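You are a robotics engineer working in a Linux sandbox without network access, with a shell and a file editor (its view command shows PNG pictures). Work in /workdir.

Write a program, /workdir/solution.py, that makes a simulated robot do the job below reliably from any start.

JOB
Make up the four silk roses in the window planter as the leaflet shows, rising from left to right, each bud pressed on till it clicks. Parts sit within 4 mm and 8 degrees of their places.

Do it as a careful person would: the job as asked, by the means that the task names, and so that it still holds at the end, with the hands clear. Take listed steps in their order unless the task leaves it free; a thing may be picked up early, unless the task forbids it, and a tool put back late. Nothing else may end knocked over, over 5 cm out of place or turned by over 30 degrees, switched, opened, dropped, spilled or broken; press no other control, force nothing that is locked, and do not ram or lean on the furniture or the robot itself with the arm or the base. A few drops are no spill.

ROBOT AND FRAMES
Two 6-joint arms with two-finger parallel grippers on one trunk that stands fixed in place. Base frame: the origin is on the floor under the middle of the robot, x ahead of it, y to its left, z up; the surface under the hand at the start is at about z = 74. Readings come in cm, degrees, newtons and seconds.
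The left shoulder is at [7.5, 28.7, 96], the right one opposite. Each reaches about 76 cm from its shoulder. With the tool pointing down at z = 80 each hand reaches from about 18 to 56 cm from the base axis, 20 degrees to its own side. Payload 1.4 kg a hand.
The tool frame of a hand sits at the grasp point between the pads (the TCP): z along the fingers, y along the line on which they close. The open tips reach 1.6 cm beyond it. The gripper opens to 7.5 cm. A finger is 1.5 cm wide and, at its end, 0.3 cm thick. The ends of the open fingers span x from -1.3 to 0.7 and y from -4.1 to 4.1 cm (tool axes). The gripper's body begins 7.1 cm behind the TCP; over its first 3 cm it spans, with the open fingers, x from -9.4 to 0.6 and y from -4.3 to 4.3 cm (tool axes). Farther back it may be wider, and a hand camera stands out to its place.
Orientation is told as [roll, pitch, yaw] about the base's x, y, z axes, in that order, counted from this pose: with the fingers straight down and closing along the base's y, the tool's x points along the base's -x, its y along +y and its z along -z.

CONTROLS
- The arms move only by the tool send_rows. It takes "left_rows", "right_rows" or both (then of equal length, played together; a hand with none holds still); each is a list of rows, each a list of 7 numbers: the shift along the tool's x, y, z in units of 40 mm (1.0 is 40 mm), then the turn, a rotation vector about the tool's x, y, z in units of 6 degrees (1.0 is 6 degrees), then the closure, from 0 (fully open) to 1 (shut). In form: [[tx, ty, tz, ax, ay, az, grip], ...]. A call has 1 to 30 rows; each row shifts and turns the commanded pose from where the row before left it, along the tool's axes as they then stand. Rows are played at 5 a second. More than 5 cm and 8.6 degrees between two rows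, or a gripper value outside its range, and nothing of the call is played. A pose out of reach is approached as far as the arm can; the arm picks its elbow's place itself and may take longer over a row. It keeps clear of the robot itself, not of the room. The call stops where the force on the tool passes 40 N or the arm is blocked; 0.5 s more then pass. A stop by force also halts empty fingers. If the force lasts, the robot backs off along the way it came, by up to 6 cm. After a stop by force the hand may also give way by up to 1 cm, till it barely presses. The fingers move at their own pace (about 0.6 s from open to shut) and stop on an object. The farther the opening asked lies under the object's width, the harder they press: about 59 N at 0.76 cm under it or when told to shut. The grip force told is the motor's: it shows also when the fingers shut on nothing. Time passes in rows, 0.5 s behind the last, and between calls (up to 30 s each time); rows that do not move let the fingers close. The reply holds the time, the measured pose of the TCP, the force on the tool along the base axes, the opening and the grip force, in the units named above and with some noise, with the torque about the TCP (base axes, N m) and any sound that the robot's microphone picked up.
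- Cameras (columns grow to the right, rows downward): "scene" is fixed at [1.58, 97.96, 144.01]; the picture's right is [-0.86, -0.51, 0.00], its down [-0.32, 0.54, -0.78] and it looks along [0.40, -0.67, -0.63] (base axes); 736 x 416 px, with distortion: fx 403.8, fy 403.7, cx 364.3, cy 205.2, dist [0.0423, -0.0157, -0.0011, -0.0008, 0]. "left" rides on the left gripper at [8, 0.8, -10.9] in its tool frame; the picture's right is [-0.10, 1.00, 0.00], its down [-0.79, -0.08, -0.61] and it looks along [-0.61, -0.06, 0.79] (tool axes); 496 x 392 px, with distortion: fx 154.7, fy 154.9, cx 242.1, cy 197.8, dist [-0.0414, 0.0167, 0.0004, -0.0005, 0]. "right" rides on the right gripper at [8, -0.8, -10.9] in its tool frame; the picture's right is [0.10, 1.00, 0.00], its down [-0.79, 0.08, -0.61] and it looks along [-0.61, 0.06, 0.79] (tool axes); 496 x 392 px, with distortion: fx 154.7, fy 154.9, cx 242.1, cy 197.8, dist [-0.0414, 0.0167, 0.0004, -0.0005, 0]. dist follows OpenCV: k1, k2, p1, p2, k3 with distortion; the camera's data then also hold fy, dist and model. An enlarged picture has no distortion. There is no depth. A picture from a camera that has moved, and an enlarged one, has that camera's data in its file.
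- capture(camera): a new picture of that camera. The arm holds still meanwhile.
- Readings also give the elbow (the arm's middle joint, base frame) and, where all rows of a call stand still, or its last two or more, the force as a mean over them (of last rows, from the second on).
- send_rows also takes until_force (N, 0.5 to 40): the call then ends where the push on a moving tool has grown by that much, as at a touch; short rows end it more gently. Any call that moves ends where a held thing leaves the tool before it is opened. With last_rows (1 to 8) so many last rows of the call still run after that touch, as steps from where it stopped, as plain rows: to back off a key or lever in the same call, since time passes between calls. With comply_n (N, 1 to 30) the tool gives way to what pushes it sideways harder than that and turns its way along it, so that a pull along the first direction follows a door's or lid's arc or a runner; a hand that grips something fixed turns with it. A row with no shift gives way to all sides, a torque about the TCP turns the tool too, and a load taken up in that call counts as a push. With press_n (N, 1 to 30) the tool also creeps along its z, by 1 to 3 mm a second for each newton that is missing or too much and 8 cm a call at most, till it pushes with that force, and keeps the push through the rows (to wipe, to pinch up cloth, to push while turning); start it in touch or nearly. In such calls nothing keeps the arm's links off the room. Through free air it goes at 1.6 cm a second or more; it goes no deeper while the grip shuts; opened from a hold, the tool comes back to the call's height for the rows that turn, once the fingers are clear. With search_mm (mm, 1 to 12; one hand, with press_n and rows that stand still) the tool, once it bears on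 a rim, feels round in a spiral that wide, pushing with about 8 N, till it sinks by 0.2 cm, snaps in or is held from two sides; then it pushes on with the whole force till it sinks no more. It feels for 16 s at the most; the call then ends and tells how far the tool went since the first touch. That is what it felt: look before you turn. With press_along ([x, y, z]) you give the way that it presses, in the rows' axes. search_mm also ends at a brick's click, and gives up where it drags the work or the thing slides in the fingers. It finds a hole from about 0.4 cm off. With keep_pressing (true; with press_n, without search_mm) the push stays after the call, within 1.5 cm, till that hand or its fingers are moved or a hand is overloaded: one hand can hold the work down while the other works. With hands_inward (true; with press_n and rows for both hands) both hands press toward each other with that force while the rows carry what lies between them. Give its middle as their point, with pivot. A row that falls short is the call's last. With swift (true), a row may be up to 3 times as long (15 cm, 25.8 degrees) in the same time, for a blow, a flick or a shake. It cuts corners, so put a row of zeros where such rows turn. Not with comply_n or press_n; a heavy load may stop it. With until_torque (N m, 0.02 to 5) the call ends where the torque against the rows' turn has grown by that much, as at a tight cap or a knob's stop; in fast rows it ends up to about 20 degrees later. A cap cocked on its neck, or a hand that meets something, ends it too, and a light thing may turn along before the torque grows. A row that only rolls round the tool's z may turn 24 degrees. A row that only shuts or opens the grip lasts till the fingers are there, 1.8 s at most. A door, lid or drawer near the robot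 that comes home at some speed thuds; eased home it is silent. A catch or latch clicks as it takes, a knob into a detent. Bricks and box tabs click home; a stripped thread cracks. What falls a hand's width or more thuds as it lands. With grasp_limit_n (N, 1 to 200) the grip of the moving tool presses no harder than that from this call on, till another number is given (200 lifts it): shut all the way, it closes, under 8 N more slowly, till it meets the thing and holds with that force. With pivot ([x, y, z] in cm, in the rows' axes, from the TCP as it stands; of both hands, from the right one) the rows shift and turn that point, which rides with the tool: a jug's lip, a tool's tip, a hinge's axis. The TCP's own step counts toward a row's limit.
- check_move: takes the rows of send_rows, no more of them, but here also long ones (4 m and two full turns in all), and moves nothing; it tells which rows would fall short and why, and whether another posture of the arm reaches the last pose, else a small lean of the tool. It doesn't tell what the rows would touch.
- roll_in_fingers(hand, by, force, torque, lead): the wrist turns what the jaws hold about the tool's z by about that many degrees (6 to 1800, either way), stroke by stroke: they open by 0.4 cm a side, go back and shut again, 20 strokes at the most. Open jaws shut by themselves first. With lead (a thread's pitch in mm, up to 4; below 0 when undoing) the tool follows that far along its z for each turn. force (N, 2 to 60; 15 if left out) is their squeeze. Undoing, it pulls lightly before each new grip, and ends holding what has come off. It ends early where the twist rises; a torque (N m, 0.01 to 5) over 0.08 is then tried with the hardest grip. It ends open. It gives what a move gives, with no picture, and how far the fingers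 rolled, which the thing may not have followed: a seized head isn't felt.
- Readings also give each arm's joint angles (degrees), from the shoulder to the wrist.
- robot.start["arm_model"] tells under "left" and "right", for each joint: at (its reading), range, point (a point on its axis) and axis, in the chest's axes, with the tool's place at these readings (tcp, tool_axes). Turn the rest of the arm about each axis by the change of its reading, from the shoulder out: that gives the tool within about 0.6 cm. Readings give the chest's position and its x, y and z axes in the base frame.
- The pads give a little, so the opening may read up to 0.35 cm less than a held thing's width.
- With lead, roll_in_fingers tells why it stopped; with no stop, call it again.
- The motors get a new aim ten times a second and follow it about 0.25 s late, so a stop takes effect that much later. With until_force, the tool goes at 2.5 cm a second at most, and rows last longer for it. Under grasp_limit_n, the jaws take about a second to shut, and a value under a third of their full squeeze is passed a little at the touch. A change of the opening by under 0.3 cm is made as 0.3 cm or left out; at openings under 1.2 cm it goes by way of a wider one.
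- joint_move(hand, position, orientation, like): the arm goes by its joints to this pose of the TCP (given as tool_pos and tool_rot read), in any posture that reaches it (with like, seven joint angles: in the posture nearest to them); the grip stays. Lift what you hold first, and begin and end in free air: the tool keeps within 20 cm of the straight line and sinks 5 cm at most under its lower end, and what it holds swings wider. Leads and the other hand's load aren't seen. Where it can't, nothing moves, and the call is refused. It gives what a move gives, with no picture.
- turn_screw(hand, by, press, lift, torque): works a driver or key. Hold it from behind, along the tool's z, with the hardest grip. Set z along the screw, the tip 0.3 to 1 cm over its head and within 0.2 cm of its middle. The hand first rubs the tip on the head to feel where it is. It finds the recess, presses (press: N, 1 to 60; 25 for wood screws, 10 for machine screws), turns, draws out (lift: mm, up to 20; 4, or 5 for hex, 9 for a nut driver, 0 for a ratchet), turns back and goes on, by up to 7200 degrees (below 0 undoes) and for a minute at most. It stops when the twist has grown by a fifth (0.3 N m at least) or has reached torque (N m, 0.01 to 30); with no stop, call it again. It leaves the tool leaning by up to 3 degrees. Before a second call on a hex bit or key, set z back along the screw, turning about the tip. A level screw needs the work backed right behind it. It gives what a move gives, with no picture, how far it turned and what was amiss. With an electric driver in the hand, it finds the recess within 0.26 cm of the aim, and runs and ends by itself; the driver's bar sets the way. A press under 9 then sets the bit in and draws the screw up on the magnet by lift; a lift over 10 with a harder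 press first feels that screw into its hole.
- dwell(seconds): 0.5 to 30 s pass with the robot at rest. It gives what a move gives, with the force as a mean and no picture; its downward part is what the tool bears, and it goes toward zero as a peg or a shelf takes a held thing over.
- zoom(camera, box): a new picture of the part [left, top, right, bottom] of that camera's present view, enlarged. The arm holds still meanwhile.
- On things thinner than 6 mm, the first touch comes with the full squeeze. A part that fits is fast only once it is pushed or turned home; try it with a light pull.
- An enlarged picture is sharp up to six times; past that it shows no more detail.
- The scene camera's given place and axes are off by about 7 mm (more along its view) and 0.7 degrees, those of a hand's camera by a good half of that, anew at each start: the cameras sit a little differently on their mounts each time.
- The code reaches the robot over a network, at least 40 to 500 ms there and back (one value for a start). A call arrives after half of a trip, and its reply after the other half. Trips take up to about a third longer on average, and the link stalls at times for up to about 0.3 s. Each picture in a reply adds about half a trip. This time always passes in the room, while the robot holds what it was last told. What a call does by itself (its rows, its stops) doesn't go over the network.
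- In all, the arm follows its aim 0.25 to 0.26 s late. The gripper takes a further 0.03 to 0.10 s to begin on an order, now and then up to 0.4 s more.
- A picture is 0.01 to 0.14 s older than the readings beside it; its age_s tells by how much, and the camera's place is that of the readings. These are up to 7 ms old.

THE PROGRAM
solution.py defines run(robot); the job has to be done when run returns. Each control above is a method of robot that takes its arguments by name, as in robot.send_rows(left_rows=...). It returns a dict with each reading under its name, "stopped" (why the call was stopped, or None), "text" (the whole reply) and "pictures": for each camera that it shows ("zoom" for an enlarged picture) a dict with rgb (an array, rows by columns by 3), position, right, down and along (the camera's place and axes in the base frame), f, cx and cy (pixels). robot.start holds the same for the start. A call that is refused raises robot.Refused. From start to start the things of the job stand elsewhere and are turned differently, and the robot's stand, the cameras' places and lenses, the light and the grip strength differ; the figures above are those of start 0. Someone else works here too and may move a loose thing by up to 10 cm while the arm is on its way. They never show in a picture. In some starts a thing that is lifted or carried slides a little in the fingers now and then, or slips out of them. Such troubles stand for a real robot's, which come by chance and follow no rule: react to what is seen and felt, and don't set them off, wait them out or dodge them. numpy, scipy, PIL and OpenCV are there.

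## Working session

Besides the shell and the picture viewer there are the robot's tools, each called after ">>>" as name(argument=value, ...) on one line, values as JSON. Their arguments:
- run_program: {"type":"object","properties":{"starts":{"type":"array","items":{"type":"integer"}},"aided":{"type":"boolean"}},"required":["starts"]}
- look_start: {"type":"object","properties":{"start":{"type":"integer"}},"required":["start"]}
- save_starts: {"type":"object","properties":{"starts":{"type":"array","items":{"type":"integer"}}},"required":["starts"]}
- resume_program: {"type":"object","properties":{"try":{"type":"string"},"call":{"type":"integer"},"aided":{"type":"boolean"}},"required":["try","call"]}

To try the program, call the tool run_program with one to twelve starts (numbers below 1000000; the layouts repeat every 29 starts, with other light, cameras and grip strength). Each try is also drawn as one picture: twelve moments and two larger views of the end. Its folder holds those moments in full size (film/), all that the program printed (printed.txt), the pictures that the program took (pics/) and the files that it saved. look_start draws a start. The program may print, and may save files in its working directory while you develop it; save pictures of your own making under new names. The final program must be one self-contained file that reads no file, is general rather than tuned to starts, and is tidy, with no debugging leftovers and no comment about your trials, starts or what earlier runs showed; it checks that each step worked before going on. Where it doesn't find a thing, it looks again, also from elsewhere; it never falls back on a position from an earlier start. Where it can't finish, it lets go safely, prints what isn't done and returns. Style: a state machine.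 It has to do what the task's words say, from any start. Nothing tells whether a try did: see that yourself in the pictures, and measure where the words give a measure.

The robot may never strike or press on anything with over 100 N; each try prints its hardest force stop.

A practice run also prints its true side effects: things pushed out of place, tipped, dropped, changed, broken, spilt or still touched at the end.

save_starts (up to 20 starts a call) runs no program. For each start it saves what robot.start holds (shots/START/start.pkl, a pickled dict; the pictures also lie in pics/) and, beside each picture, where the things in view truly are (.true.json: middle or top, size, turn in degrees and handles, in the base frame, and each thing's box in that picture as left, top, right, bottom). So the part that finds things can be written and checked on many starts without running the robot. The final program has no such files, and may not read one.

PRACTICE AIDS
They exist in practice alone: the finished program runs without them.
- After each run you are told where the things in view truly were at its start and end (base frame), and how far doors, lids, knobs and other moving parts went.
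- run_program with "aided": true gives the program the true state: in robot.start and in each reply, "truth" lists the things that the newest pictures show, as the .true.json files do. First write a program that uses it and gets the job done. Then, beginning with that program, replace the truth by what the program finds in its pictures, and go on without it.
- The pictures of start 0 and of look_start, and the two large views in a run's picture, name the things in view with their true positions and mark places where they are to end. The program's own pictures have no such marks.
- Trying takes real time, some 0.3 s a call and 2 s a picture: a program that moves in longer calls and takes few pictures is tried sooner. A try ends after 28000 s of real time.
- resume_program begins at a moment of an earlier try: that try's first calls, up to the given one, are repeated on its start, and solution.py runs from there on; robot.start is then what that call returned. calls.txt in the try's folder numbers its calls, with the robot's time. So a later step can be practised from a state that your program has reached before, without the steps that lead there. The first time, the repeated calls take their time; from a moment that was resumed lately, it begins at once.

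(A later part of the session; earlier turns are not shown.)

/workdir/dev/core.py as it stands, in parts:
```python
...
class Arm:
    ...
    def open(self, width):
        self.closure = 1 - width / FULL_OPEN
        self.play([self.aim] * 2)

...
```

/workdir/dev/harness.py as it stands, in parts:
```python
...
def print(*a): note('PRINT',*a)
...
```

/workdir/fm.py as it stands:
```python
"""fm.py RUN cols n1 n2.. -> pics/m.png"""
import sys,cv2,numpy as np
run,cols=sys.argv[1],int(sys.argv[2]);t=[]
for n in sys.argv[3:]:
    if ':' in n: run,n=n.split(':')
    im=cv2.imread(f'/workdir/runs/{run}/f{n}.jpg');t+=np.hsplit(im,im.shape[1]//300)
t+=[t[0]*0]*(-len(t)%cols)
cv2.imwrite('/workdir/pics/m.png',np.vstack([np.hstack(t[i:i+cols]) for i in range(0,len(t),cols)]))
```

```bash
cd /workdir; sed -n '1093,1200p' runs/024_start97/log.txt | grep -v "^poise" | cut -c1-200
```

```text
choose red bud [ 46.27 -11.29  75.87] tilt 0.00 left 3.77
== PICK call 831 t 1970 cpu 307 done 18
planter there <0.81 2.5/2.6 d0.14 #498>
confirm <0.95 11.8/12.0 d0.13 #499> [0.22 0.33 0.05]
confirm <0.94 11.8/12.0 d0.13 #500> [-0.06 -0.1   0.02]
confirm <0.94 11.7/12.0 d0.12 #501> [-0.06 -0.12 -0.09]
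at grasp [ 0.01  0.09 -0.11]
gripped 3.04 [0.35 0.05 0.21]
 see <0.93 7.8/7.9 d0.10 #502> [ 0.04 -0.04 -0.01]
 measure <0.92 7.8/8.0 d0.10 #503>
hold [-0.84 -1.98  0.37] at [-0.41 -0.08  1.08] 3.04
== CARRY call 844 t 2000 cpu 308 done 18
carry True [54.73  7.13 91.57] [0. 0. 1.] [-25.45  36.48  66.98  40.64  -2.14  -5.02]
planter there <0.78 2.1/2.2 d0.13 #504>
viewpoint right 2.61 [-13.78 -21.94   9.92]
== AIM call 849 t 2018 cpu 308 done 18
 see <0.93 7.9/8.0 d0.10 #505> [-0.01 -0.   -0.01]
 see <0.94 8.7/8.7 d0.14 #506> [-0.12  0.13  0.05]
 measure <0.96 7.9/8.0 8.7/8.7 d0.03 #507>
hold [-1.28  1.02  0.44] at [-0.42 -0.11  1.08] 3.04
 pair <0.92 7.9/8.0 d0.10 #508> <0.89 21.9/24.0 d0.12 #509> [-0.01  0.    0.01] [0.02 0.02 0.12] sight [ 12.    -6.23 -15.1 ]
 pair <0.94 8.7/8.7 d0.14 #510> <0.87 18.7/21.1 d0.14 #511> [-0.13  0.13  0.04] [-0.11  0.05  0.09] sight [ 13.68  21.79 -14.51]
 offset [ 0.06 -0.    0.03] res 0.01
aim off [ 0.13 -0.14  0.16] 1.65
== THREAD call 852 t 2023 cpu 308 done 18
thread -0.70 [ 0.01  0.03 -0.25] [-1.3 -0.2 -0.3]
thread -1.40 [ 0.35 -0.2   0.19] [0.1 0.6 0.8]
== PRESS call 854 t 2030 cpu 309 done 18
press 12 [ 0.47 -0.2  -0.1 ] [-3.2  1.9 -1.4] 3.04
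SOUND heard: snap
press 15 [ 0.22  0.19 -0.24] [-4.7  1.2 -2.4] 3.04
== STRAIGHTEN call 856 t 2040 cpu 309 done 18
twist <0.93 20.8/21.9 d0.13 #512> 1.05 [ 1.  0.  0.  0.  0.  0.  0.  1. 12. 26. 26.  1.  1.  0.  0.  0.  0.  0.]
== RELEASE call 858 t 2040 cpu 309 done 18
== CHECK call 861 t 2051 cpu 309 done 18
 pair <0.04 0.3/5.4 d0.15 #513> <0.13 4.2/32.8 d0.15 #514> [0.41 0.24 0.4 ] [ 0.63 -0.34  0.66] sight [ 11.73  -6.42 -14.79]
 see <0.05 0.7/11.9 d0.15 #515> [-0.01 -0.6   0.36]
sits None None
== CHOOSE call 863 t 2051 cpu 310 done 19
choose violet bud [ 39.01 -22.66  77.04] tilt 0.00 right 11.36
== PICK call 863 t 2051 cpu 310 done 19
planter there <0.76 7.3/9.1 d0.13 #516>
confirm <0.94 12.0/12.2 d0.13 #517> [-0.08  0.07  0.09]
confirm <0.94 11.9/12.2 d0.13 #518> [ 0.04  0.03 -0.01]
confirm <0.92 11.5/12.1 d0.13 #519> [0.01 0.02 0.01]
at grasp [0.04 0.08 0.04]
gripped 2.98 [-0.06 -0.01  0.11]
 see <0.90 8.2/8.7 d0.11 #520> [ 0.    0.04 -0.01]
 measure <0.90 8.2/8.7 d0.11 #521>
hold [ 0.16 -4.04 -0.14] at [ 0.03 -0.    1.15] 2.98
== CARRY call 873 t 2069 cpu 310 done 19
carry True [55.86 -0.79 93.57] [0. 0. 1.] [30.07 41.81 56.04 39.78 -0.91 -0.21]
planter there <0.90 12.6/13.5 d0.07 #522>
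viewpoint left 2.30 [-5.28 21.81  8.16]
== AIM call 878 t 2091 cpu 311 done 19
 see <0.90 8.3/8.7 d0.11 #523> [-0.02  0.07 -0.09]
 see <0.94 8.3/8.3 d0.14 #524> [-0.12 -0.03 -0.01]
 measure <0.94 8.2/8.7 8.2/8.3 d0.03 #525>
hold [ 0.06  3.06 -0.06] at [0.02 0.07 1.26] 2.98
 pair <0.90 8.2/8.6 d0.10 #526> <0.79 14.9/18.4 d0.12 #527> [-0.02 -0.02  0.03] [-0.02 -0.04  0.17] sight [ 11.89   7.71 -13.68]
 pair <0.93 8.3/8.4 d0.14 #528> <0.75 15.5/20.0 d0.13 #529> [-0.13 -0.03 -0.03] [-0.06 -0.02  0.08] sight [  5.31 -21.64 -12.7 ]
 offset [0.07 0.02 0.09] res 0.01
aim off [ 0.2  -0.05  0.44] 3.08
== THREAD call 883 t 2103 cpu 311 done 19
thread -0.70 [-0.08  0.07 -0.04] [4.4 1.6 0.3]
thread -1.40 [-0.02  0.17  0.13] [5.9 2.7 2.5]
== PRESS call 885 t 2111 cpu 311 done 19
press 12 [-0.01  0.32  0.1 ] [ 0.2  0.  -1.1] 2.98
press 15 [-0.04  0.18 -0.11] [0.9 1.1 0.7] 2.98
SOUND heard: snap
press 18 [ 0.04  0.14 -0.  ] [-5.9 -3.  -1.9] 2.98
== STRAIGHTEN call 888 t 2127 cpu 311 done 19
twist <0.86 13.0/14.7 d0.14 #530> 9.13 [ 0.  0.  0.  0.  0.  0.  0.  1.  3. 11. 11.  4.  1.  0.  0.  0.  0.  0.]
twist <0.83 12.8/14.9 d0.14 #531> 0.47 [ 0.  0.  0.  0.  0.  0.  0.  3.  3. 11. 10.  1.  0.  0.  0.  0.  0.  0.]
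== RELEASE call 893 t 2131 cpu 312 done 19
== CHECK call 896 t 2138 cpu 312 done 19
 pair <0.85 4.1/4.3 d0.14 #532> <0.92 15.5/16.4 d0.12 #533> [-0.22  0.16 -0.13] [-0.18  0.17  0.07] sight [ 13.16   5.72 -13.52]
 pair <0.89 4.9/5.0 d0.14 #534> <0.83 14.9/17.5 d0.13 #535> [-0.04  0.   -0.16] [0.01 0.04 0.05] sight [  5.24 -21.54 -12.66]
 offset [0.06 0.02 0.19] res 0.00
 see <0.35 4.4/12.2 d0.15 #536> [-0.2   0.15 -0.14]
sits [0.06 0.02 0.19] None
== CHOOSE call 898 t 2138 cpu 313 done 20
== FINISH call 898 t 2138 cpu 313 done 20
PRINT All four roses are made up.
END done 20 t 2149.90 cpu 312.85
```

```bash
cd /workdir; cat > rd.py <<'E'
import pickle,sys,numpy as np
def load(run):
    out=[]
    with open(f'runs/{run}/rec.pkl','rb') as f:
        while True:
            try: out.append(pickle.load(f))
            except EOFError: break
    return out
if __name__=='__main__':
    R=load(sys.argv[1])
    for i in range(int(sys.argv[2]),int(sys.argv[3])+1):
        n,kw,r=R[i]
        side=sys.argv[4]
        rows=kw.get(side+'_rows')
        print(i,n,len(rows) if rows else '',rows[-1][6] if rows else '',{k:v for k,v in kw.items() if 'rows' not in k},r.get('time'),r.get(side+'_tool_pos'),r.get(side+'_tool_rot'),r.get(side+'_ft_force'),r.get(side+'_gripper_width'),r.get(side+'_finger_force'),r.get(side+'_joint angles'))
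        extra=[l for l in r['text'].splitlines() if not l.startswith(('time','left_','right_','chest'))]
        if extra and n!='zoom': print('    ',extra)
E
python rd.py 024_start97 852 863 left; echo; python rd.py 024_start55 600 610 left; python fm.py 024_start97 3 508 510 512 513 514 515
```

```text
852 send_rows 14 1.0 {} 2023.0 [54.42, 7.42, 100.23] [-3.3, -37.0, -18.0] [-4.9, 2.7, -1.9] 3.04 49.8 [24.8, 36.4, 0.0, 56.5, 50.1, 90.8, 5.4]
     ["left joints allow a turn about the tool's z of: [120.0, -110.0]"]
853 send_rows 23 1.0 {} 2028.4 [54.46, 7.31, 95.47] [-3.3, -36.8, -18.1] [-1.3, -0.2, -0.3] 3.04 49.3 [24.9, 35.6, 0.0, 68.5, 39.0, 90.8, 5.5]
     ["left joints allow a turn about the tool's z of: [120.0, -110.0]"]
854 send_rows 3 1.0 {} 2029.8 [54.75, 7.09, 95.21] [-3.4, -37.7, -18.0] [0.1, 0.6, 0.8] 3.04 49.5 [25.0, 35.6, 0.0, 69.6, 37.1, 90.9, 5.5]
     ["left joints allow a turn about the tool's z of: [120.0, -110.0]"]
855 send_rows 22 1.0 {} 2035.0 [54.85, 7.09, 95.22] [-3.2, -38.0, -18.1] [-3.2, 1.9, -1.4] 3.04 49.3 [25.0, 35.5, 0.0, 69.8, 36.6, 91.1, 5.5]
     ["left joints allow a turn about the tool's z of: [120.0, -110.0]"]
856 send_rows 22 1.0 {} 2040.3 [54.63, 7.44, 95.08] [-2.5, -37.2, -18.3] [-4.7, 1.2, -2.4] 3.04 49.0 [25.0, 35.5, 0.0, 69.6, 37.6, 91.6, 5.3]
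     ["left joints allow a turn about the tool's z of: [120.0, -110.0]", 'heard: snap']
857 zoom   {'camera': 'left', 'box': [180, 84, 288, 169]} None None None None None None None
858 zoom   {'camera': 'right', 'box': [246, 0, 343, 77]} None None None None None None None
859 send_rows 1 1.0 {} 2042.9 [54.65, 7.51, 95.11] [-2.3, -37.2, -18.3] [3.0, -0.9, 0.6] 3.04 48.9 [24.9, 35.5, 0.0, 69.7, 37.6, 91.7, 5.2]
     ["left joints allow a turn about the tool's z of: [120.0, -110.0]"]
860 send_rows 2 0.3733333333333333 {} 2048.8 [54.63, 7.51, 95.06] [-2.3, -37.2, -18.3] [1.5, -0.2, 0.3] 4.04 0.1 [24.9, 35.5, 0.0, 69.7, 37.6, 91.7, 5.3]
     ["left joints allow a turn about the tool's z of: [120.0, -110.0]"]
861 send_rows 8 0.3733333333333333 {} 2051.2 [54.68, 7.6, 99.98] [-2.4, -36.7, -18.2] [-4.2, 2.6, -1.4] 4.04 0.0 [24.7, 37.3, 0.0, 55.4, 50.6, 91.5, 5.2]
     ["left joints allow a turn about the tool's z of: [120.0, -110.0]"]
862 zoom   {'camera': 'left', 'box': [179, 86, 290, 173]} None None None None None None None
863 zoom   {'camera': 'right', 'box': [234, 30, 336, 111]} None None None None None None None

600 send_rows 13 1.0 {} 1201.6 [42.01, 31.22, 97.23] [-0.4, -33.1, 10.7] [-1.7, 0.2, -0.2] 3.03 44.8 [-0.6, -0.9, 0.0, 110.5, 37.6, 95.1, 8.5]
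     ["left joints allow a turn about the tool's z of: [20.0, -110.0]"]
601 send_rows 20 1.0 {} 1206.2 [42.05, 31.27, 92.78] [-0.4, -33.1, 10.8] [0.2, -0.9, 0.9] 3.03 45.2 [-0.7, 1.1, 0.0, 118.9, 27.2, 95.1, 8.5]
     ["left joints allow a turn about the tool's z of: [0.0, -110.0]"]
602 send_rows 4 1.0 {} 1207.6 [42.17, 31.21, 92.21] [-0.4, -33.4, 10.8] [-0.2, 0.3, 2.2] 3.03 45.1 [-0.6, 1.5, 0.0, 120.0, 25.5, 95.2, 8.5]
     ["left joints allow a turn about the tool's z of: [0.0, -110.0]"]
603 send_rows 22 1.0 {} 1212.6 [42.08, 31.23, 92.2] [-0.7, -33.3, 11.1] [0.1, 0.1, 1.1] 3.03 44.6 [-0.7, 1.4, 0.0, 120.0, 25.6, 95.0, 8.7]
     ['left hand out of reach, approached as far as the arm can: row 22 (row 22: the arm would meet the other arm; short by 0.5 cm and 1.0 degrees)', "left joints allow a turn about the tool's z of: [0.0, -110.0]"]
604 send_rows 2 1.0 {'grasp_limit_n': 50} 1213.6 [42.09, 31.19, 92.18] [-0.7, -33.2, 11.1] [-0.8, 0.4, 0.7] 3.03 45.2 [-0.6, 1.5, 0.0, 120.0, 25.6, 95.0, 8.8]
     ["left joints allow a turn about the tool's z of: [0.0, -110.0]"]
605 send_rows 1 1.0 {} 1214.3 [42.09, 31.19, 92.18] [-0.7, -33.2, 11.1] [-1.2, 0.0, -0.2] 3.03 44.2 [-0.6, 1.5, 0.0, 120.0, 25.6, 95.0, 8.8]
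     ["left joints allow a turn about the tool's z of: [0.0, -110.0]"]
606 send_rows 7 1.0 {} 1215.2 [42.09, 31.19, 92.19] [-0.7, -33.2, 11.1] [-1.5, 0.2, 0.3] 3.03 44.9 [-0.6, 1.5, 0.0, 120.0, 25.6, 95.0, 8.8]
     ['left hand out of reach, approached as far as the arm can: row 1 (row 1: the arm would meet the other arm; short by 1.0 cm and 0.0 degrees)', "left joints allow a turn about the tool's z of: [0.0, -110.0]"]
607 send_rows 2 1.0 {'grasp_limit_n': 50} 1216.2 [42.09, 31.19, 92.19] [-0.7, -33.2, 11.1] [-1.3, 0.3, -0.2] 3.03 44.8 [-0.6, 1.5, 0.0, 120.0, 25.6, 95.0, 8.8]
     ["left joints allow a turn about the tool's z of: [0.0, -110.0]"]
608 send_rows 1 1.0 {} 1217.0 [42.1, 31.19, 92.19] [-0.7, -33.2, 11.1] [-0.8, 0.6, 0.5] 3.03 44.3 [-0.6, 1.5, 0.0, 120.0, 25.6, 95.0, 8.8]
     ["left joints allow a turn about the tool's z of: [0.0, -110.0]"]
609 send_rows 7 1.0 {} 1217.7 [42.1, 31.19, 92.19] [-0.7, -33.2, 11.1] [-1.9, -0.4, -0.1] 3.03 45.2 [-0.6, 1.5, 0.0, 120.0, 25.6, 95.0, 8.8]
     ['left hand out of reach, approached as far as the arm can: row 1 (row 1: the arm would meet the other arm; short by 1.1 cm and 0.0 degrees)', "left joints allow a turn about the tool's z of: [0.0, -110.0]"]
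610 send_rows 2 1.0 {'grasp_limit_n': 50} 1218.7 [42.1, 31.19, 92.19] [-0.7, -33.2, 11.1] [-1.6, -0.2, 0.2] 3.03 45.5 [-0.6, 1.5, 0.0, 120.0, 25.6, 95.0, 8.8]
     ["left joints allow a turn about the tool's z of: [0.0, -110.0]"]
```

View /workdir/pics/m.png

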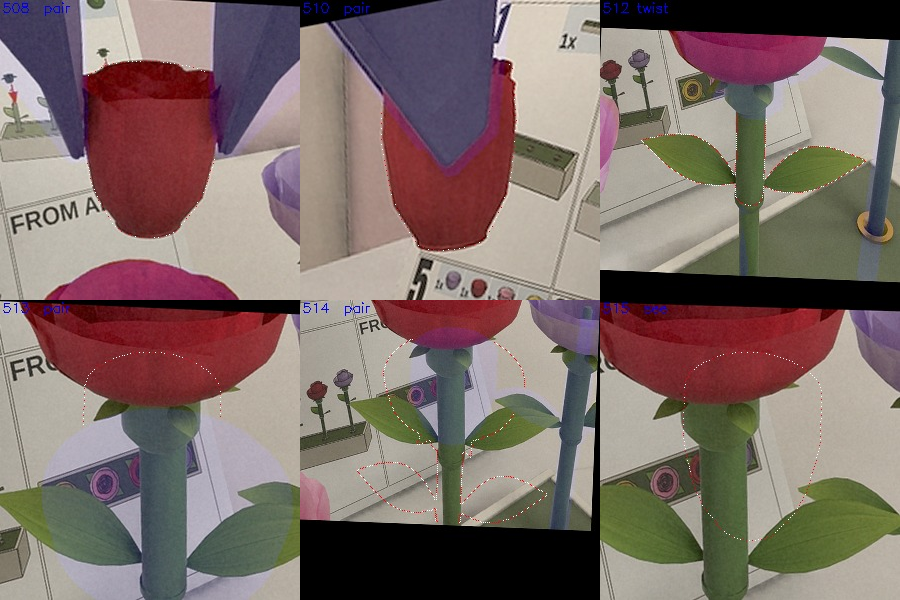

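```bash
cd /workdir; cat src/70_plan.py; grep -n "BUD\b\|RING\b" src/25_shapes.py
```

```text
# ---------------------------------------------------------------------------------------------
# Planning: free ways, viewpoints and grasps
# ---------------------------------------------------------------------------------------------

SPINS = spun(np.arange(30) * 12 * DEG)
GRIP_POINTS = {(-0.25, 0, 0.8): 0.0, (-0.05, 0, 1.25): 3.0}           # in the tool frame, each with its cost
TUCKED = np.array([-20, 110, 60, 0, 0]) * DEG
HOVER = 6.0                              # how high a hand waits over a grasp
REGRASP_COST = 4.0
FINGER_BEADS = 44                        # the first so many of the hand's balls are its fingers'


def hand_beads(opening):
    """Balls (centre in the tool frame, radius) that fill the fingers, the gripper and the camera."""
    heights, back, front, _ = np.array(FINGER_SECTIONS[::-1]).T
    beads = []
    for z, count in ((1.45, 3), (0.9, 3), (0.2, 3), (-0.7, 3), (-1.8, 3), (-3.2, 3), (-5.2, 4)):
        r = 0.15 + 0.15 * (1.45 - z)
        across = np.linspace(np.interp(z, heights, back) + r, np.interp(z, heights, front) - r, count)
        beads += [(x, side * (opening / 2 + r), z, r) for x in across for side in (-1, 1)]
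    beads += [(x, y, -8.3, 2.2) for x in (-7.8, -4.4, -1.0) for y in (-2.8, 0, 2.8)]
    beads += [(-4.4, 0, z, 3.6) for z in (-12, -16.5)] + [(x, 0, -12, 1.0) for x in (0.3, 1.8, 3.3, 4.8, 6.3)]
    return np.array(beads + [(8.65, 0, -11.9, 1.9)])


def body_beads(model, tools, opening):
    """Centres and radii of balls that fill the whole arm, for each pose of its hand."""
    shoulder, elbow, pitch, _, _ = link_frames(model.side, model.posture(tools), model.flaws)
    hand = hand_beads(opening)
    links = [transform(shoulder, np.outer([15, 20.5, 26], Z)), transform(elbow, np.outer([7, 13, 19, 25], Z)),
             transform(pitch, [(0, 0, 4), (-4, 0, WRIST_LINK), (-7.5, 0, WRIST_LINK)])]
    return np.concatenate([transform(tools, hand[:, :3]), *links], -2), np.r_[hand[:, 3], np.full(10, 4.2)]


def own_gaps(model, tools):
    """The room between the hand and the robot's body, both truly and as the robot reckons it from its readings."""
    shoulder, *_, read = link_frames(model.side, model.posture(tools) - model.errors[:6])
    beads, upper_arm = hand_beads(FULL_OPEN), Block(np.eye(4), [-4.7, -4.7, 0], [4.7, 4.7, UPPER_ARM], 4.7)
    distances = [block.distance(transform(hand, beads[:, :3])) for block in ROBOT_BLOCKS for hand in (read, tools)]
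    distances.append(upper_arm.distance(transform(inverse(shoulder) @ read, beads[:, :3])))
    return (np.min(distances, 0) - beads[:, 3]).min(-1, keepdims=True) - 1.0


def seat_spins(shape):
    """The turns, against the planter, with which a part may sit on its rose."""
    return SPINS[::15] @ spun(LEAF_HEADING) if shape is SPRIG else SPINS


@functools.cache
def grasps_of(shape):
    """Poses of the hand in the part's frame, by spin and by kind, and what each costs (infinite: it won't do)."""
    kinds = [(pose(R, height * Z - R @ point), cost + extra) for height, extra in shape.grip_heights.items()
             for point, cost in GRIP_POINTS.items() for R in about(1, np.arange(-180, 180, 9) * DEG) @ TOOL_DOWN]
    spins, costs = SPINS, np.tile([cost for _, cost in kinds], (len(SPINS), 1))
    if shape is CALYX:                   # the pads take it by its sepals' tips, most surely by three
        tips = 1.8 * about(2, np.arange(5) * 72 * DEG)[:, :, 1] @ SPINS[:, :3, :3]
        x, y = tips[..., 0], tips[..., 1]
        touched = (y > y.max(1, keepdims=True) - 0.05) | (y < y.min(1, keepdims=True) + 0.05)
        spins = SPINS @ pose(np.eye(3), np.outer(np.mean(x, 1, where=touched), X))
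        costs[touched.sum(1) < 3] += 3.5
    grasps = spins[:, None] @ np.array([grasp for grasp, _ in kinds])
    jutting = shape.skin[norm(shape.skin[:, :2]) > shape.grip_width / 2 + 0.17]
    if len(jutting):
        beads = hand_beads(shape.grip_width)
        gaps = cKDTree(jutting).query(transform(grasps, beads[:, :3]), distance_upper_bound=4)[0] - beads[:, 3]
        costs += np.where(gaps.min(-1) > 0.1, 30 * np.maximum(0.45 - gaps.min(-1), 0), np.inf)
    return grasps, costs


class Planner:
    def __init__(self, world, arms):
        self.world, self.arms, self.random = world, arms, np.random.default_rng(0)

    def clearance(self, arm, points, other_tool=None, **options):
        """How far the points are from all things and, given the pose of its hand, from the other arm."""
        gaps = self.world.clearance(points, **options)
        if other_tool is not None:
            centres, radii = body_beads(arm.other.model, other_tool, arm.other.opening)
            distances, nearest = cKDTree(centres.reshape(-1, 3)).query(points, distance_upper_bound=14)
            gaps = np.minimum(gaps, distances - 1.7 * radii[nearest % len(radii)])
        return gaps

    def gaps(self, arm, tools, opening, **options):
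        """The room around each ball of the arm, for each pose of its hand."""
        centres, radii = body_beads(arm.model, tools, opening)
        return np.concatenate([self.clearance(arm, centres, **options) - radii, own_gaps(arm.model, tools)], -1)

    def in_the_way(self, arm, tool):
        """Whether the other arm stands near the direct way to this pose of the hand."""
        way = arm.model.tool(np.linspace(arm.q, arm.model.joints(tool), 9)[2:])
        centres, radii = body_beads(arm.model, way, FULL_OPEN)
        others, _ = body_beads(arm.other.model, arm.other.tool, FULL_OPEN)
        return (cKDTree(others).query(centres)[0] - radii).min() < 11

    def route(self, arm, goal):
        """Joint readings along a free way to the goal, over raised postures where need be; None if there is none."""
        def detours(q):
            tucked = np.r_[q[0], TUCKED]
            higher = shifted(arm.model.tool(q), np.outer([4, 9, 16], Z))
            return [q, *arm.model.joints(higher)[arm.model.slack(higher) > DEG], (q + tucked) / 2, tucked,
                    *(q - np.outer([10, 22, 35], np.eye(6)[1]) * DEG)]

        def steps(a, b):
            return np.linspace(a, b, int(abs(a - b).max() / (2 * DEG)) + 2)[1:]

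        def room(path):
            tools = arm.model.tool(path)
            gaps = self.gaps(arm, tools, arm.opening, other_tool=arm.other.tool).min(1)
            if arm.part:
                load = transform(tools @ arm.hold, arm.part.shape.marrow)
                gaps = np.minimum(gaps, self.clearance(arm, load, other_tool=arm.other.tool).min(1))
            return gaps

        def cost(a, b):
            gaps = room(steps(a, b))
            return len(gaps) + 2 * (np.maximum(3.5 - gaps, 0) ** 2).sum() + 500 * np.maximum(0.6 - gaps, 0).sum()

        starts, ends = ([(cost(q, via), via) for via in detours(q)] for q in (arm.q, goal))
        pairs = [(out + back, a, b) for out, a in starts for back, b in ends]
        least, path = np.inf, None
        for known, a, b in sorted(pairs, key=lambda pair: pair[0]):
            if known + len(steps(a, b)) < least and (total := known + cost(a, b)) < least:
                least, path = total, np.concatenate([steps(arm.q, a), steps(a, b), steps(b, goal)])
        gaps = room(path)
        return path if gaps.min() > min(gaps[0], gaps[-1], 0) - 0.3 else None

    def viewpoint(self, arm, point, distance, slope, tried, drawback=None, but=(), other_tool=None):
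        """Cost and pose of the hand for a clear look down at the point, at about this distance and slope.

        The look is to differ from those from the places tried; drawback tells what else each place costs.
        """
        low, high = [-np.pi, slope - 15 * DEG, 1, -50 * DEG, 0], [np.pi, slope + 20 * DEG, 2.6, 50 * DEG, 80 * DEG]
        bearing, dip, stretch, turn, pitch = self.random.uniform(low, high, (16000, 5)).T
        eyes = point - (distance * stretch)[:, None] * (about(2, bearing) @ about(1, dip) @ X)
        R, camera = about(2, bearing + turn) @ about(1, -pitch) @ TOOL_DOWN, arm.model.camera_in_tool()
        tools = pose(R, eyes - R @ camera[:3, 3])
        local = transform(inverse(tools @ camera), point)
        column, row = local[:, :2].T / np.maximum(local[:, 2], 1e-3)
        usable = (abs(column) < 0.8) & (row > -0.85) & (row < -0.4) & (arm.model.slack(tools) > 5 * DEG)
        tools, eyes, costs = tools[usable], eyes[usable], (1.5 * stretch + ((dip - slope) / (25 * DEG)) ** 2)[usable]
        for eye in tried:
            costs += 2.5 * np.exp(-(angle_between(eyes - point, eye - point) / (25 * DEG)) ** 2)
        other_tool = arm.other.tool if other_tool is None else other_tool
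        lines = point + unit(eyes - point)[:, None] * np.r_[-12:0:3, 3:distance:1.5][:, None]
        costs += 0.6 * np.clip(2.5 - self.clearance(arm, lines, other_tool, but=but), 0, 2.5).sum(1)
        costs += drawback(eyes) if drawback else 0
        costs[self.gaps(arm, tools, FULL_OPEN, other_tool=other_tool).min(1) < 2.5] = np.inf
        return (costs.min(), tools[costs.argmin()]) if usable.any() else (np.inf, None)

    def hand_costs(self, arm, tools, opening, lift, but=()):
        """What it costs to come down from so high to each pose of the hand; infinite where it can't be done."""
        costs = np.full(tools.shape[:-2], np.inf)
        slack = np.minimum(arm.model.slack(tools), arm.model.slack(raised(tools, lift)))
        usable = (slack > 1.5 * DEG) & (tools[..., 2, 2] < 0.1)
        tools = tools[usable]
        eyes = transform(tools, arm.model.camera_in_tool()[:3, 3]) + Z
        unseen = sum(block.crossed(eyes, transform(tools, Z))
                     for block in (self.world.planter, self.world.rack, DECK_SHADE))
        gaps = self.gaps(arm, tools, opening, but=but, lift=lift, far=6.0)
        for height in np.linspace(0, lift, 5)[1:]:
            close = gaps[:, -1] < 6
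            gaps[close, -1:] = np.minimum(gaps[close, -1:], own_gaps(arm.model, raised(tools[close], height)))
        gaps[:, FINGER_BEADS:] -= 0.3
        tight = np.where(gaps.min(1) > -0.2, 10 * (np.maximum(0.7 - gaps, 0) ** 3).sum(1), np.inf)
        strained = 8 * DEG / slack[usable] + (4 * DEG / slack[usable]) ** 2
        costs[usable] = strained + (tools[:, 2, 1] / 0.35) ** 2 + 2 * unseen + tight
        return costs

    def fitting_costs(self, arm, part, rose, tools):
        """The same at the part's seat. A hand that leans outward sees best, but its soft wrist can't press far out."""
        costs = self.hand_costs(arm, tools, part.shape.open_width, part.shape.hover, [part, *self.world.rose(rose)[:1]])
        lean = np.arctan2(-tools[..., 2, 0], -tools[..., 2, 2]) / DEG
        costs += np.where(lean > -12, ((lean - 32) / 20) ** 2 + (np.minimum(lean, 0) / 7) ** 2, np.inf)
        if part.shape is BUD:
            lever = norm(tools[..., :2, :3] @ (WRIST_TO_TCP + (WRIST_LINK + 0.8) * Z))
            costs += 0.6 * np.maximum(lever - 11, 0) ** 2
        return costs

    def seats(self, part, rose):
        return self.world.mouth(rose, part.shape) @ shifted(seat_spins(part.shape), -part.shape.depth * Z)

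    def grasp_costs(self, part, T, but=()):
        """By arm, spin and kind, the cost of each grasp of the part at T."""
        grasps, own = grasps_of(part.shape)
        costs = np.array([own, own])
        for arm, cost in zip(self.arms, costs):
            cost[own < np.inf] += self.hand_costs(arm, T @ grasps[own < np.inf], part.shape.open_width, HOVER, but)
        return costs

    def direct_costs(self, part, rose):
        """By arm, spin and kind of grasp, the cost of fitting the part to the rose."""
        tools = self.seats(part, rose)[0] @ grasps_of(part.shape)[0]
        costs = np.array([self.fitting_costs(arm, part, rose, tools) for arm in self.arms])
        return best_of_alike(costs, len(seat_spins(part.shape)))

    def rests(self, part, direct, lying):
        """Poses in which the part may be set down, the cost from each on, and that of each grasp by way of them."""
        shape, poses, costs = part.shape, [], []
        own, count = np.nan_to_num(grasps_of(shape)[1], posinf=1e3), len(seat_spins(shape))
        for spot in self.world.free_spots(part, 6) if shape not in STEMS else ():
            for tilt in (0, np.pi)[:1 + lying]:
                T = shifted(turned(about(0, tilt), shape.middle), spot)
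                first = self.grasp_costs(part, T, [part])
                poses += list(T @ SPINS)
                costs += [np.roll(first - own, -k, 1) + own for k in range(len(SPINS))]
        for spot in self.world.free_spots(part, 4) if lying or shape in STEMS else ():
            for R in SPINS[::3, :3, :3] @ shape.lying:
                T = pose(R, spot - R @ shape.middle * [1, 1, 0] - (shape.skin @ R[2]).min() * Z)
                poses += list(T @ SPINS[::len(SPINS) // count])
                costs += [self.grasp_costs(part, T, [part])] * count
        poses, costs = np.array(poses), best_of_alike(np.array(costs), count)
        costs[self.world.clearance(transform(poses, shape.marrow), [part], table=False).min(1) < 1.2] = np.inf
        by_rest = np.inf
        for _ in range(3):
            onward = (costs + np.minimum(direct, by_rest)).min((1, 2, 3)) + REGRASP_COST
            by_rest = (costs + onward[:, None, None, None]).min(0)
        return poses, onward, by_rest

    def shut_in(self):
        """Each loose part that will be far harder to reach once the roses stand, with the rose that it may go on."""
        later = Planner(copy.copy(self.world), self.arms)
        later.world.parts = []
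        for index, part in enumerate(self.world.parts):
            if part.T is not None and part.shape not in STEMS:
                later.world.parts.append(part)
                if (cost := later.grasp_costs(part, part.T).min() - 5) > 0:
                    if cost > self.grasp_costs(part, part.T).min():
                        yield index % 4, part
                later.world.parts.pop()
            later.world.parts.append(replace(part, T=later.seats(part, index % 4)[0], rose=index % 4))

    def best_grasp(self, parts, rose, tried, aside):
        """Cost, part, arm and grasp for bringing one of these like parts to the rose, with aside by way of the table.

        The hand's pose is to differ from those tried.
        """
        direct, plans = self.direct_costs(parts[0], rose), []
        here = {part: self.grasp_costs(part, part.T) for part in parts}
        for part, tool in itertools.product(parts, tried):
            change = inverse(tool) @ part.T @ grasps_of(part.shape)[0] - np.eye(4)
            here[part] += 4 * np.exp(-((change / [0.5, 0.5, 0.5, 3]) ** 2).sum((-1, -2)))
        for regrasp, lying in ((False, False), (True, False), (True, True))[aside:]:
            for part in parts:
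                costs = here[part] + (self.rests(part, direct, lying)[2] if regrasp else direct)
                side, spin, kind = np.unravel_index(costs.argmin(), costs.shape)
                plans.append((costs.min(), part, self.arms[side], grasps_of(part.shape)[0][spin, kind]))
            best = min(plans, key=lambda plan: plan[0])
            if best[0] < here[best[1]].min() + direct.min() + REGRASP_COST * (1 + 2 * regrasp):
                break
        return best

    def best_place(self, arm, rose, aside):
        """The pose to which the held part goes next, and whether that is its seat on the rose (never with aside)."""
        part, grasp = arm.part, inverse(arm.hold)
        seats, direct = self.seats(part, rose), self.direct_costs(part, rose)
        costs = self.fitting_costs(arm, part, rose, seats @ grasp)
        best = np.inf if aside else costs.min() - 1, seats[costs.argmin()], True
        for lying in (False, True):
            if best[0] < direct.min() + REGRASP_COST * (1 + 2 * lying):
                break
            poses, onward, _ = self.rests(part, direct, lying)
            beads = hand_beads(part.shape.open_width)
            drops = np.maximum(TABLE_Z + 0.2 - (transform(poses @ grasp, beads[:, :3])[..., 2] - beads[:, 3]).min(1), 0)
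            poses = shifted(poses, np.outer(drops, Z))
            costs = np.minimum(onward, 1e3) + 30 * drops
            costs += self.hand_costs(arm, poses @ grasp, part.shape.open_width, HOVER)
            best = min(best, (costs.min(), poses[costs.argmin()], False), key=lambda place: place[0])
        if best[0] == np.inf:
            raise Trouble(f"there is no place for the {part}")
        return best[1:]


def best_of_alike(costs, count):
    """For costs by spin and kind, the least among the count spins that come to the same."""
    folded = costs.reshape(*costs.shape[:-2], count, -1, costs.shape[-1])
    return np.broadcast_to(folded.min(-3, keepdims=True), folded.shape).reshape(costs.shape).copy()


95:RING = Shape("petal ring", [[(0.95, 0), (2.03, 0.6), (2.56, 1.1), (2.8, 2.15), (2.57, 2.39)]],
97:BUD = Shape("bud", [[(0.82, 0), (1.18, 0.6), (1.37, 1.1), (1.57, 2.2), (1.54, 3.46), (1.37, 3.59)]],
```

```bash
cd /workdir; cat src/25_shapes.py | sed -n 1,140p; cat dev/dl.py
```

```text
# ---------------------------------------------------------------------------------------------
# The kit's parts. Each has its origin at the middle of its foot and z along its hole.
# ---------------------------------------------------------------------------------------------

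@dataclass
class Piece:
    """A convex piece of a thing, its colour, and how far its true outline may be from this one."""
    points: np.ndarray
    colour: int
    roughness: float


def above(pieces, height):
    """What shows of an upright thing's pieces above a height."""
    return [Piece(np.maximum(piece.points, [-np.inf, -np.inf, height]), piece.colour, piece.roughness)
            for piece in pieces if piece.points[:, 2].max() > height + 0.1]


def leaf(heading, root, tip, width, arch, peak):
    """A blade from root to tip (each radius and height), as two convex halves."""
    s = np.linspace(0, 1, 11)[:, None]
    root, tip = np.array([root[0], 0, root[1]]), np.array([tip[0], 0, tip[1]])
    face = np.cross(unit(tip - root), Y)
    rib = root + s * (tip - root) + arch * 4 * s * (1 - s) * face
    half = (width / 2 * np.sin(np.pi * s ** peak) + 0.02) * Y
    blade = np.stack([rib - half, rib - 0.04 * face, rib + half], 1) @ about(2, heading).T
    return [blade[:6].reshape(-1, 3), blade[5:].reshape(-1, 3)]


class Shape:
    """A turned body (convex profiles of radius and height) with any leaves set evenly round it."""

    def __init__(self, name, profiles, grip_width, grip_heights, depth, gap=1.5, grip_force=25, roughness=0.035,
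                 lying=90, leaves=0, **blade):
        self.name, self.roughness, self.leaves = name, roughness, leaves
        self.grip_width, self.grip_force = grip_width, grip_force
        self.grip_heights = grip_heights                            # where it may be gripped, each with its cost
        self.open_width = grip_width + 1.6
        self.depth = depth               # how far its foot goes past the stem's tip or the socket's rim
        self.hover = depth + gap         # how high over its seat it is lined up
        self.lying = about(1, lying * DEG)                          # its attitude when laid on its side
        self.body = [lathe(profile) for profile in profiles]
        self.blades = [half for k in range(leaves) for half in leaf(2 * np.pi * (k / leaves + 0.25), **blade)]
        self.radii, self.heights = np.concatenate(profiles).T
        self.height = self.heights.max()
        self.middle = self.height / 2 * Z
        rings = [(self.radius_at(z), z) for z in np.linspace(0, self.height, int(self.height / 0.35) + 1)]
        self.core = np.concatenate([lathe([(r, z)], int(r * 14) + 3) for r, z in rings])
        self.skin = np.concatenate([self.core, *self.blades])
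        self.extent = norm(self.skin - self.middle).max()
        ribs = [half[7::9] for half in self.blades]
        self.marrow = np.concatenate([thinned(self.core * 0.95 + 0.05 * self.middle, 24), *ribs, *ribs])
        around = self.core + 0.7 * unit(self.core - np.clip(self.core, 0.8 * Z, (self.height - 0.8) * Z))
        self.halo = thinned(around[cKDTree(self.skin).query(around)[0] > 0.5], 24)

    def radius_at(self, z):
        return np.interp(z, self.heights, self.radii)

    def pieces(self, colour, T=np.eye(4)):
        return ([Piece(transform(T, points), colour, self.roughness) for points in self.body]
                + [Piece(transform(T, points), colour, 0.07) for points in self.blades])

    def slips(self):
        """Moves about or along its own axis that it may have made in the fingers, and that would show."""
        if self.leaves:
            return spun(np.radians([0, 24, -24]))
        return pose(np.eye(3), np.outer([0, -1, -2, 1], self.height / 12 * Z))

    def attitudes(self):
        """Rotations that cover every way in which it can lie."""
        step = np.pi / np.ceil(np.pi / min(1.3 / self.extent, 18 * DEG))
        spins = np.arange(0, 2 * np.pi / self.leaves, step) if self.leaves else [0]
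        angles = [(heading, tilt, spin) for tilt in np.arange(0, np.pi + 0.01, step) for spin in spins
                  for heading in np.linspace(0, 2 * np.pi, int(2 * np.pi * abs(np.sin(tilt)) / step) + 2)[:-1]]
        return Rotation.from_euler("ZYZ", angles).as_matrix()


SPIKE = 7.2                              # a stem's thin end, from its collar to its tip


def stem_shape(name, length):
    collar = length - SPIKE
    return Shape(name, [[(0.25, 0), (0.395, 0.2), (0.395, collar - 0.6)],
                        [(0.395, collar - 0.6), (0.59, collar - 0.2), (0.59, collar)],
                        [(0.215, collar), (0.215, length - 0.2), (0.15, length - 0.06), (0.03, length)]],
                 grip_width=0.43, grip_heights={length - 3.0: 0, length - 5.0: 0.7}, depth=3.6)


STEMS = [stem_shape(f"{name} stem", 13.2 + 2 * i) for i, name in enumerate(("short", "middle", "tall", "tallest"))]
SPRIG = Shape("leaf sprig", [[(0.54, 0), (0.54, 4.0)]], grip_width=1.08, grip_heights={3.1: 0, 2.4: 0.7}, depth=7.4,
              lying=103, leaves=2, root=(0.46, 0.48), tip=(4.2, 2.01), width=2.14, arch=0.265, peak=0.93)
CALYX = Shape("calyx", [[(0.6, 0), (0.88, 0.35), (0.9, 1.6)]],
              grip_width=3.3, grip_heights={1.25: 0, 0.5: 6}, depth=3.4, grip_force=15,
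              lying=89, leaves=5, root=(0.9, 1.39), tip=(1.8, 1.17), width=0.55, arch=0.04, peak=0.65)
RING = Shape("petal ring", [[(0.95, 0), (2.03, 0.6), (2.56, 1.1), (2.8, 2.15), (2.57, 2.39)]],
             grip_width=5.6, grip_heights={2.0: 0, 1.4: 6}, depth=1.8, grip_force=12, roughness=0.1)
BUD = Shape("bud", [[(0.82, 0), (1.18, 0.6), (1.37, 1.1), (1.57, 2.2), (1.54, 3.46), (1.37, 3.59)]],
            grip_width=3.1, grip_heights={2.8: 0}, depth=1.1, gap=3.8, grip_force=50, roughness=0.06)
ROSE_COLOURS = [YELLOW, PINK, RED, VIOLET]                          # from left to right
COLOUR_NAMES = {GREEN: "", YELLOW: "yellow ", PINK: "pink ", RED: "red ", VIOLET: "violet "}

PLANTER_HALF = np.array([16.0, 4.0])
SOCKETS = np.array([[x, 0.0, 5.0] for x in (-12, -4, 4, 12)])       # from left to right
SOCKET_RIMS = [Piece(lathe([(0.9, -0.14), (0.9, 0)]) + socket, YELLOW, 0.04) for socket in SOCKETS]
MOSS = corners([-16.5, -4.5, 4.0], [16.5, 4.5, 5.3])
LEAF_HEADING = 50 * DEG                                             # a sprig's turn against the planter
RACK_HALF = np.array([9.0, 3.0])
RACK_HOLES = np.array([[x, 0.0, 0.8] for x in (-6.75, -2.25, 2.25, 6.75)])
TRAY_HALVES = np.array([(13.2, 2.6), (12.3, 2.6), (10.9, 3.05)])
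PLANTER_HEIGHT, RACK_HEIGHT, TRAY_HEIGHT = 5.0, 3.5, 1.2


# ---------------------------------------------------------------------------------------------
# Fitting a thing's outline to pictures
# ---------------------------------------------------------------------------------------------

def outline(view, pieces, T):
    """Points on the visible outline of the pieces at T, their outward normals in the picture, and their piece."""
    placed = [transform(T, piece.points) for piece in pieces]
    points, normals, owners = [np.zeros((0, 3))], [np.zeros((0, 2))], [np.zeros(0, int)]
    for index, piece in enumerate(placed):
        pixels = view.project(piece)
        if view.depth(piece).min() < 2 or (pixels.max(0) < 0).any() or (pixels.min(0) > view.size).any():
            continue
        hull = cv2.convexHull(pixels.astype(np.float32), returnPoints=False).ravel()
        if min(cv2.minAreaRect(pixels[hull].astype(np.float32))[1]) < 3 and pieces[index].roughness > 0.05:
            continue                     # a blade hardly shows edge on
        following = np.r_[hull[1:], hull[0]]
        edges = pixels[following] - pixels[hull]
        ends = np.cumsum(norm(edges))
        along = np.arange(1.0, ends[-1], 3.0)
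        edge = np.searchsorted(ends, along)
        back = ((ends[edge] - along) / norm(edges)[edge])[:, None]
        points.append(piece[hull[edge]] * back + piece[following[edge]] * (1 - back))
        normals.append(edges[edge, ::-1] * [1, -1])
        owners.append(np.full(len(edge), index))
    points, normals, owners = map(np.concatenate, (points, normals, owners))
    pixels, normals = view.project(points), unit(normals)
    beyond = pixels + 2.5 * normals
    seen = view.contains(pixels, 4) & (view.lookup(view.silhouette(placed), beyond, 0) == 0)
from core import *
import pickle,sys,time,json,glob
sys.path.insert(0,'..');from mont import mont
np.set_printoptions(precision=2,suppress=True,linewidth=220)
def records(run):
    out=[]
    with open(f'/workdir/runs/{run}/rec.pkl','rb') as f:
        while True:
            try: out.append(pickle.load(f))
            except Exception: return out
def rq(r,h): return joints_for(h,pose(Rotation.from_euler('xyz',r[h+'_tool_rot'],degrees=True).as_matrix()@TOOL_DOWN,r[h+'_tool_pos']))
def load(run,cal=True,models=None):
    if models is None:
        models={h:ArmModel(h) for h in SHOULDER}
        if cal:
            for h,(e,w,*f) in pickle.load(open(f'/workdir/dev/cal/{"L" if cal==2 else ""}{run}.pkl','rb')).items():
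                models[h].set_errors(e);models[h].white=w
                if f: models[h].fingers=f[0]
    V=[]
    for n,(name,kw,r) in enumerate(records(run)):
        if 'left_tool_pos' in r: last=r
        if name=='zoom':
            h=kw['camera'];o='left' if h=='right' else 'right'
            v=View(models[h],r['pictures']['zoom'],last[h+'_gripper_width'],(models[o],rq(last,o),last[o+'_gripper_width']));v.n=n;v.box=kw['box'];V.append(v)
    return models,V
def truth(s):
    seen={}
    for f in sorted(glob.glob(f'/workdir/shots/{s%29}/pics/*.true.json')):
        for t in json.load(open(f))['things']: seen[(t['name'],tuple(t['centre']))]=t
    return [seen[k] for k in sorted(seen)]
def tri(obs):
    A=np.zeros((3,3));b=np.zeros(3)
    for v,p in obs:
        d=v.rays(p);M=np.eye(3)-np.outer(d,d);A+=M;b+=M@v.eye
    x=np.linalg.solve(A,b);return x,np.array([norm(np.cross(x-v.eye,v.rays(p))) for v,p in obs])
def plane_view(v,o,ex,ey,w,h,s=60,grid=True):
    """warp picture onto plane o+a*ex+b*ey, a in w, b in h (b up)"""
    a,b=np.meshgrid(np.arange(w[0],w[1],1/s),np.arange(h[1],h[0],-1/s))
    px=v.project(o+a[...,None]*ex+b[...,None]*ey).astype(np.float32)
    im=cv2.remap(v.rgb[...,::-1].copy(),px[...,0],px[...,1],cv2.INTER_CUBIC);im=(255*(im/255.)**.7).astype(np.uint8)
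    if grid:
        for x in np.arange(np.ceil(w[0]),w[1]):
            im[::3,int(round((x-w[0])*s))]=(255,255,0);cv2.putText(im,f'{x:.0f}',(int((x-w[0])*s)+2,10),0,.35,(0,0,255))
        for y in np.arange(np.floor(h[1]),h[0],-1):
            im[int(round((h[1]-y)*s)),::3]=(255,255,0);cv2.putText(im,f'{y:.0f}',(0,int((h[1]-y)*s)-2),0,.35,(0,0,255))
    return im
def draw(v,pieces,T,c=None,r=None,size=200,col=(0,0,255)):
    P=transform(T,np.concatenate([p.points for p in pieces]))
    c=(P.min(0)+P.max(0))/2 if c is None else c
    r=r or norm(P-c).max()*1.2
    s=size/2/(r*v.f/max(v.depth(c),1));p=v.project(c);up=unit(v.project(c+0.3*Z+0.02*X)-p);R=np.array([[-up[1],up[0]],[-up[0],-up[1]]])*s
    A=np.c_[R,size/2-R@p]
    src=v.rgb[...,::-1].copy();src[v.labels==HIDDEN,0]=np.minimum(src[v.labels==HIDDEN,0],215)+40
    im=cv2.warpAffine(src,A,(size,size),flags=cv2.INTER_CUBIC);im=(255*(im/255.)**.75).astype(np.uint8)
    pts=outline(v,pieces,T)[0]
    for q in v.project(pts)@A[:,:2].T+A[:,2]:
        x,y=np.rint(q).astype(int)
        if 0<=x<size and 0<=y<size: im[y,x]=col if pieces[0].colour not in(RED,PINK) else (255,255,0)
    return im
def text(im,t,y=10): cv2.putText(im,t,(2,y),0,.38,(255,0,0));return im
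def true_pose(t,shape):
    return pose(about(2,t['yaw']*DEG),np.array(t['centre'])-shape.middle)
def aims(run):
    """per send_rows call: (n, side, aim joint rows, q after, reply, kw)"""
    R=records(run);r=R[0][2];T={h:forward(h,rq(r,h)) for h in SHOULDER};out=[]
    for n,(name,kw,r) in enumerate(R):
        if name!='send_rows': continue
        for h in SHOULDER:
            A=[]
            for row in kw.get(h+'_rows',[]):
                row=np.array(row);T[h]=T[h]@pose(rot(row[3:6]*6*DEG),row[:3]*4);A.append(joints_for(h,T[h]))
            if A: out.append((n,h,np.array(A),rq(r,h),r,kw))
    return out
def job_at(run,n,state=None):
    """the Job as it was at the last checkpoint at or before call n"""
    import core
    g=dict(core.__dict__);src=open('/workdir/dev/harness.py').read();exec(src,g)
    f=open(f'/workdir/runs/{run}/states.pkl','rb');hit=None
    while True:
        try: r=pickle.load(f)
        except EOFError: break
        if r[0]<=n and state in (None,r[1]): hit=r
    return g['_thaw'](hit[2],None)
def views_of(run,job):
    n0=pickle.load(open(f'/workdir/runs/{run}/states.pkl','rb'))[0]
    return {v.n+n0:v for v in load(run,models={a.side:a.model for a in job.arms})[1]}
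_RC={}
def view_at(run,n,job):
    if run not in _RC: _RC.clear();_RC[run]=records(run)
    R=_RC[run];n-=pickle.load(open(f'/workdir/runs/{run}/states.pkl','rb'))[0]
    models={a.side:a.model for a in job.arms};name,kw,r=R[n];last=next(x[2] for x in R[n::-1] if 'left_tool_pos' in x[2])
    h=kw['camera'];o='left' if h=='right' else 'right'
    return View(models[h],r['pictures']['zoom'],last[h+'_gripper_width'],(models[o],rq(last,o),last[o+'_gripper_width']))
def threads(run,kinds):
    L=open(f'/workdir/runs/{run}/log.txt').read().split('\n');out=[]
    for i,l in enumerate(L):
        if l.startswith('choose'): kind=l.split('[')[0].split()[-1]
        if l.startswith('== THREAD') and kind in kinds:
            j=i+1;T=[]
            while not L[j].startswith(('==','END')): T.append(L[j]);j+=1
            out.append((int(l.split()[3]),any('caught' in x for x in T)))
    return out
def recs(run):
    if run not in _RC: _RC.clear();_RC[run]=records(run)
    return _RC[run]
def last_views(run,n,job,k=2):
    R=recs(run);n0=pickle.load(open(f'/workdir/runs/{run}/states.pkl','rb'))[0]
    return [view_at(run,i,job) for i in [i for i in range(max(n-12,n0+1),n+1) if R[i-n0][0]=='zoom'][-k:]]
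def loud(d='/tmp/o'):
    import core,os
    exec(open('/workdir/dev/harness.py').read().split('_G={};')[0],core.__dict__);core._G={'log':sys.stdout}
    os.makedirs(d,exist_ok=True);os.chdir(d)
def sheet(files,cols=1,out='/workdir/pics/m.png'):
    I=[cv2.imread(f) for f in files];w=max(i.shape[1] for i in I);I=[np.pad(i,((0,0),(0,w-i.shape[1]),(0,0))) for i in I];I+=[I[0]*0]*(-len(I)%cols)
    cv2.imwrite(out,np.vstack([np.hstack(I[i:i+cols]) for i in range(0,len(I),cols)]))
```

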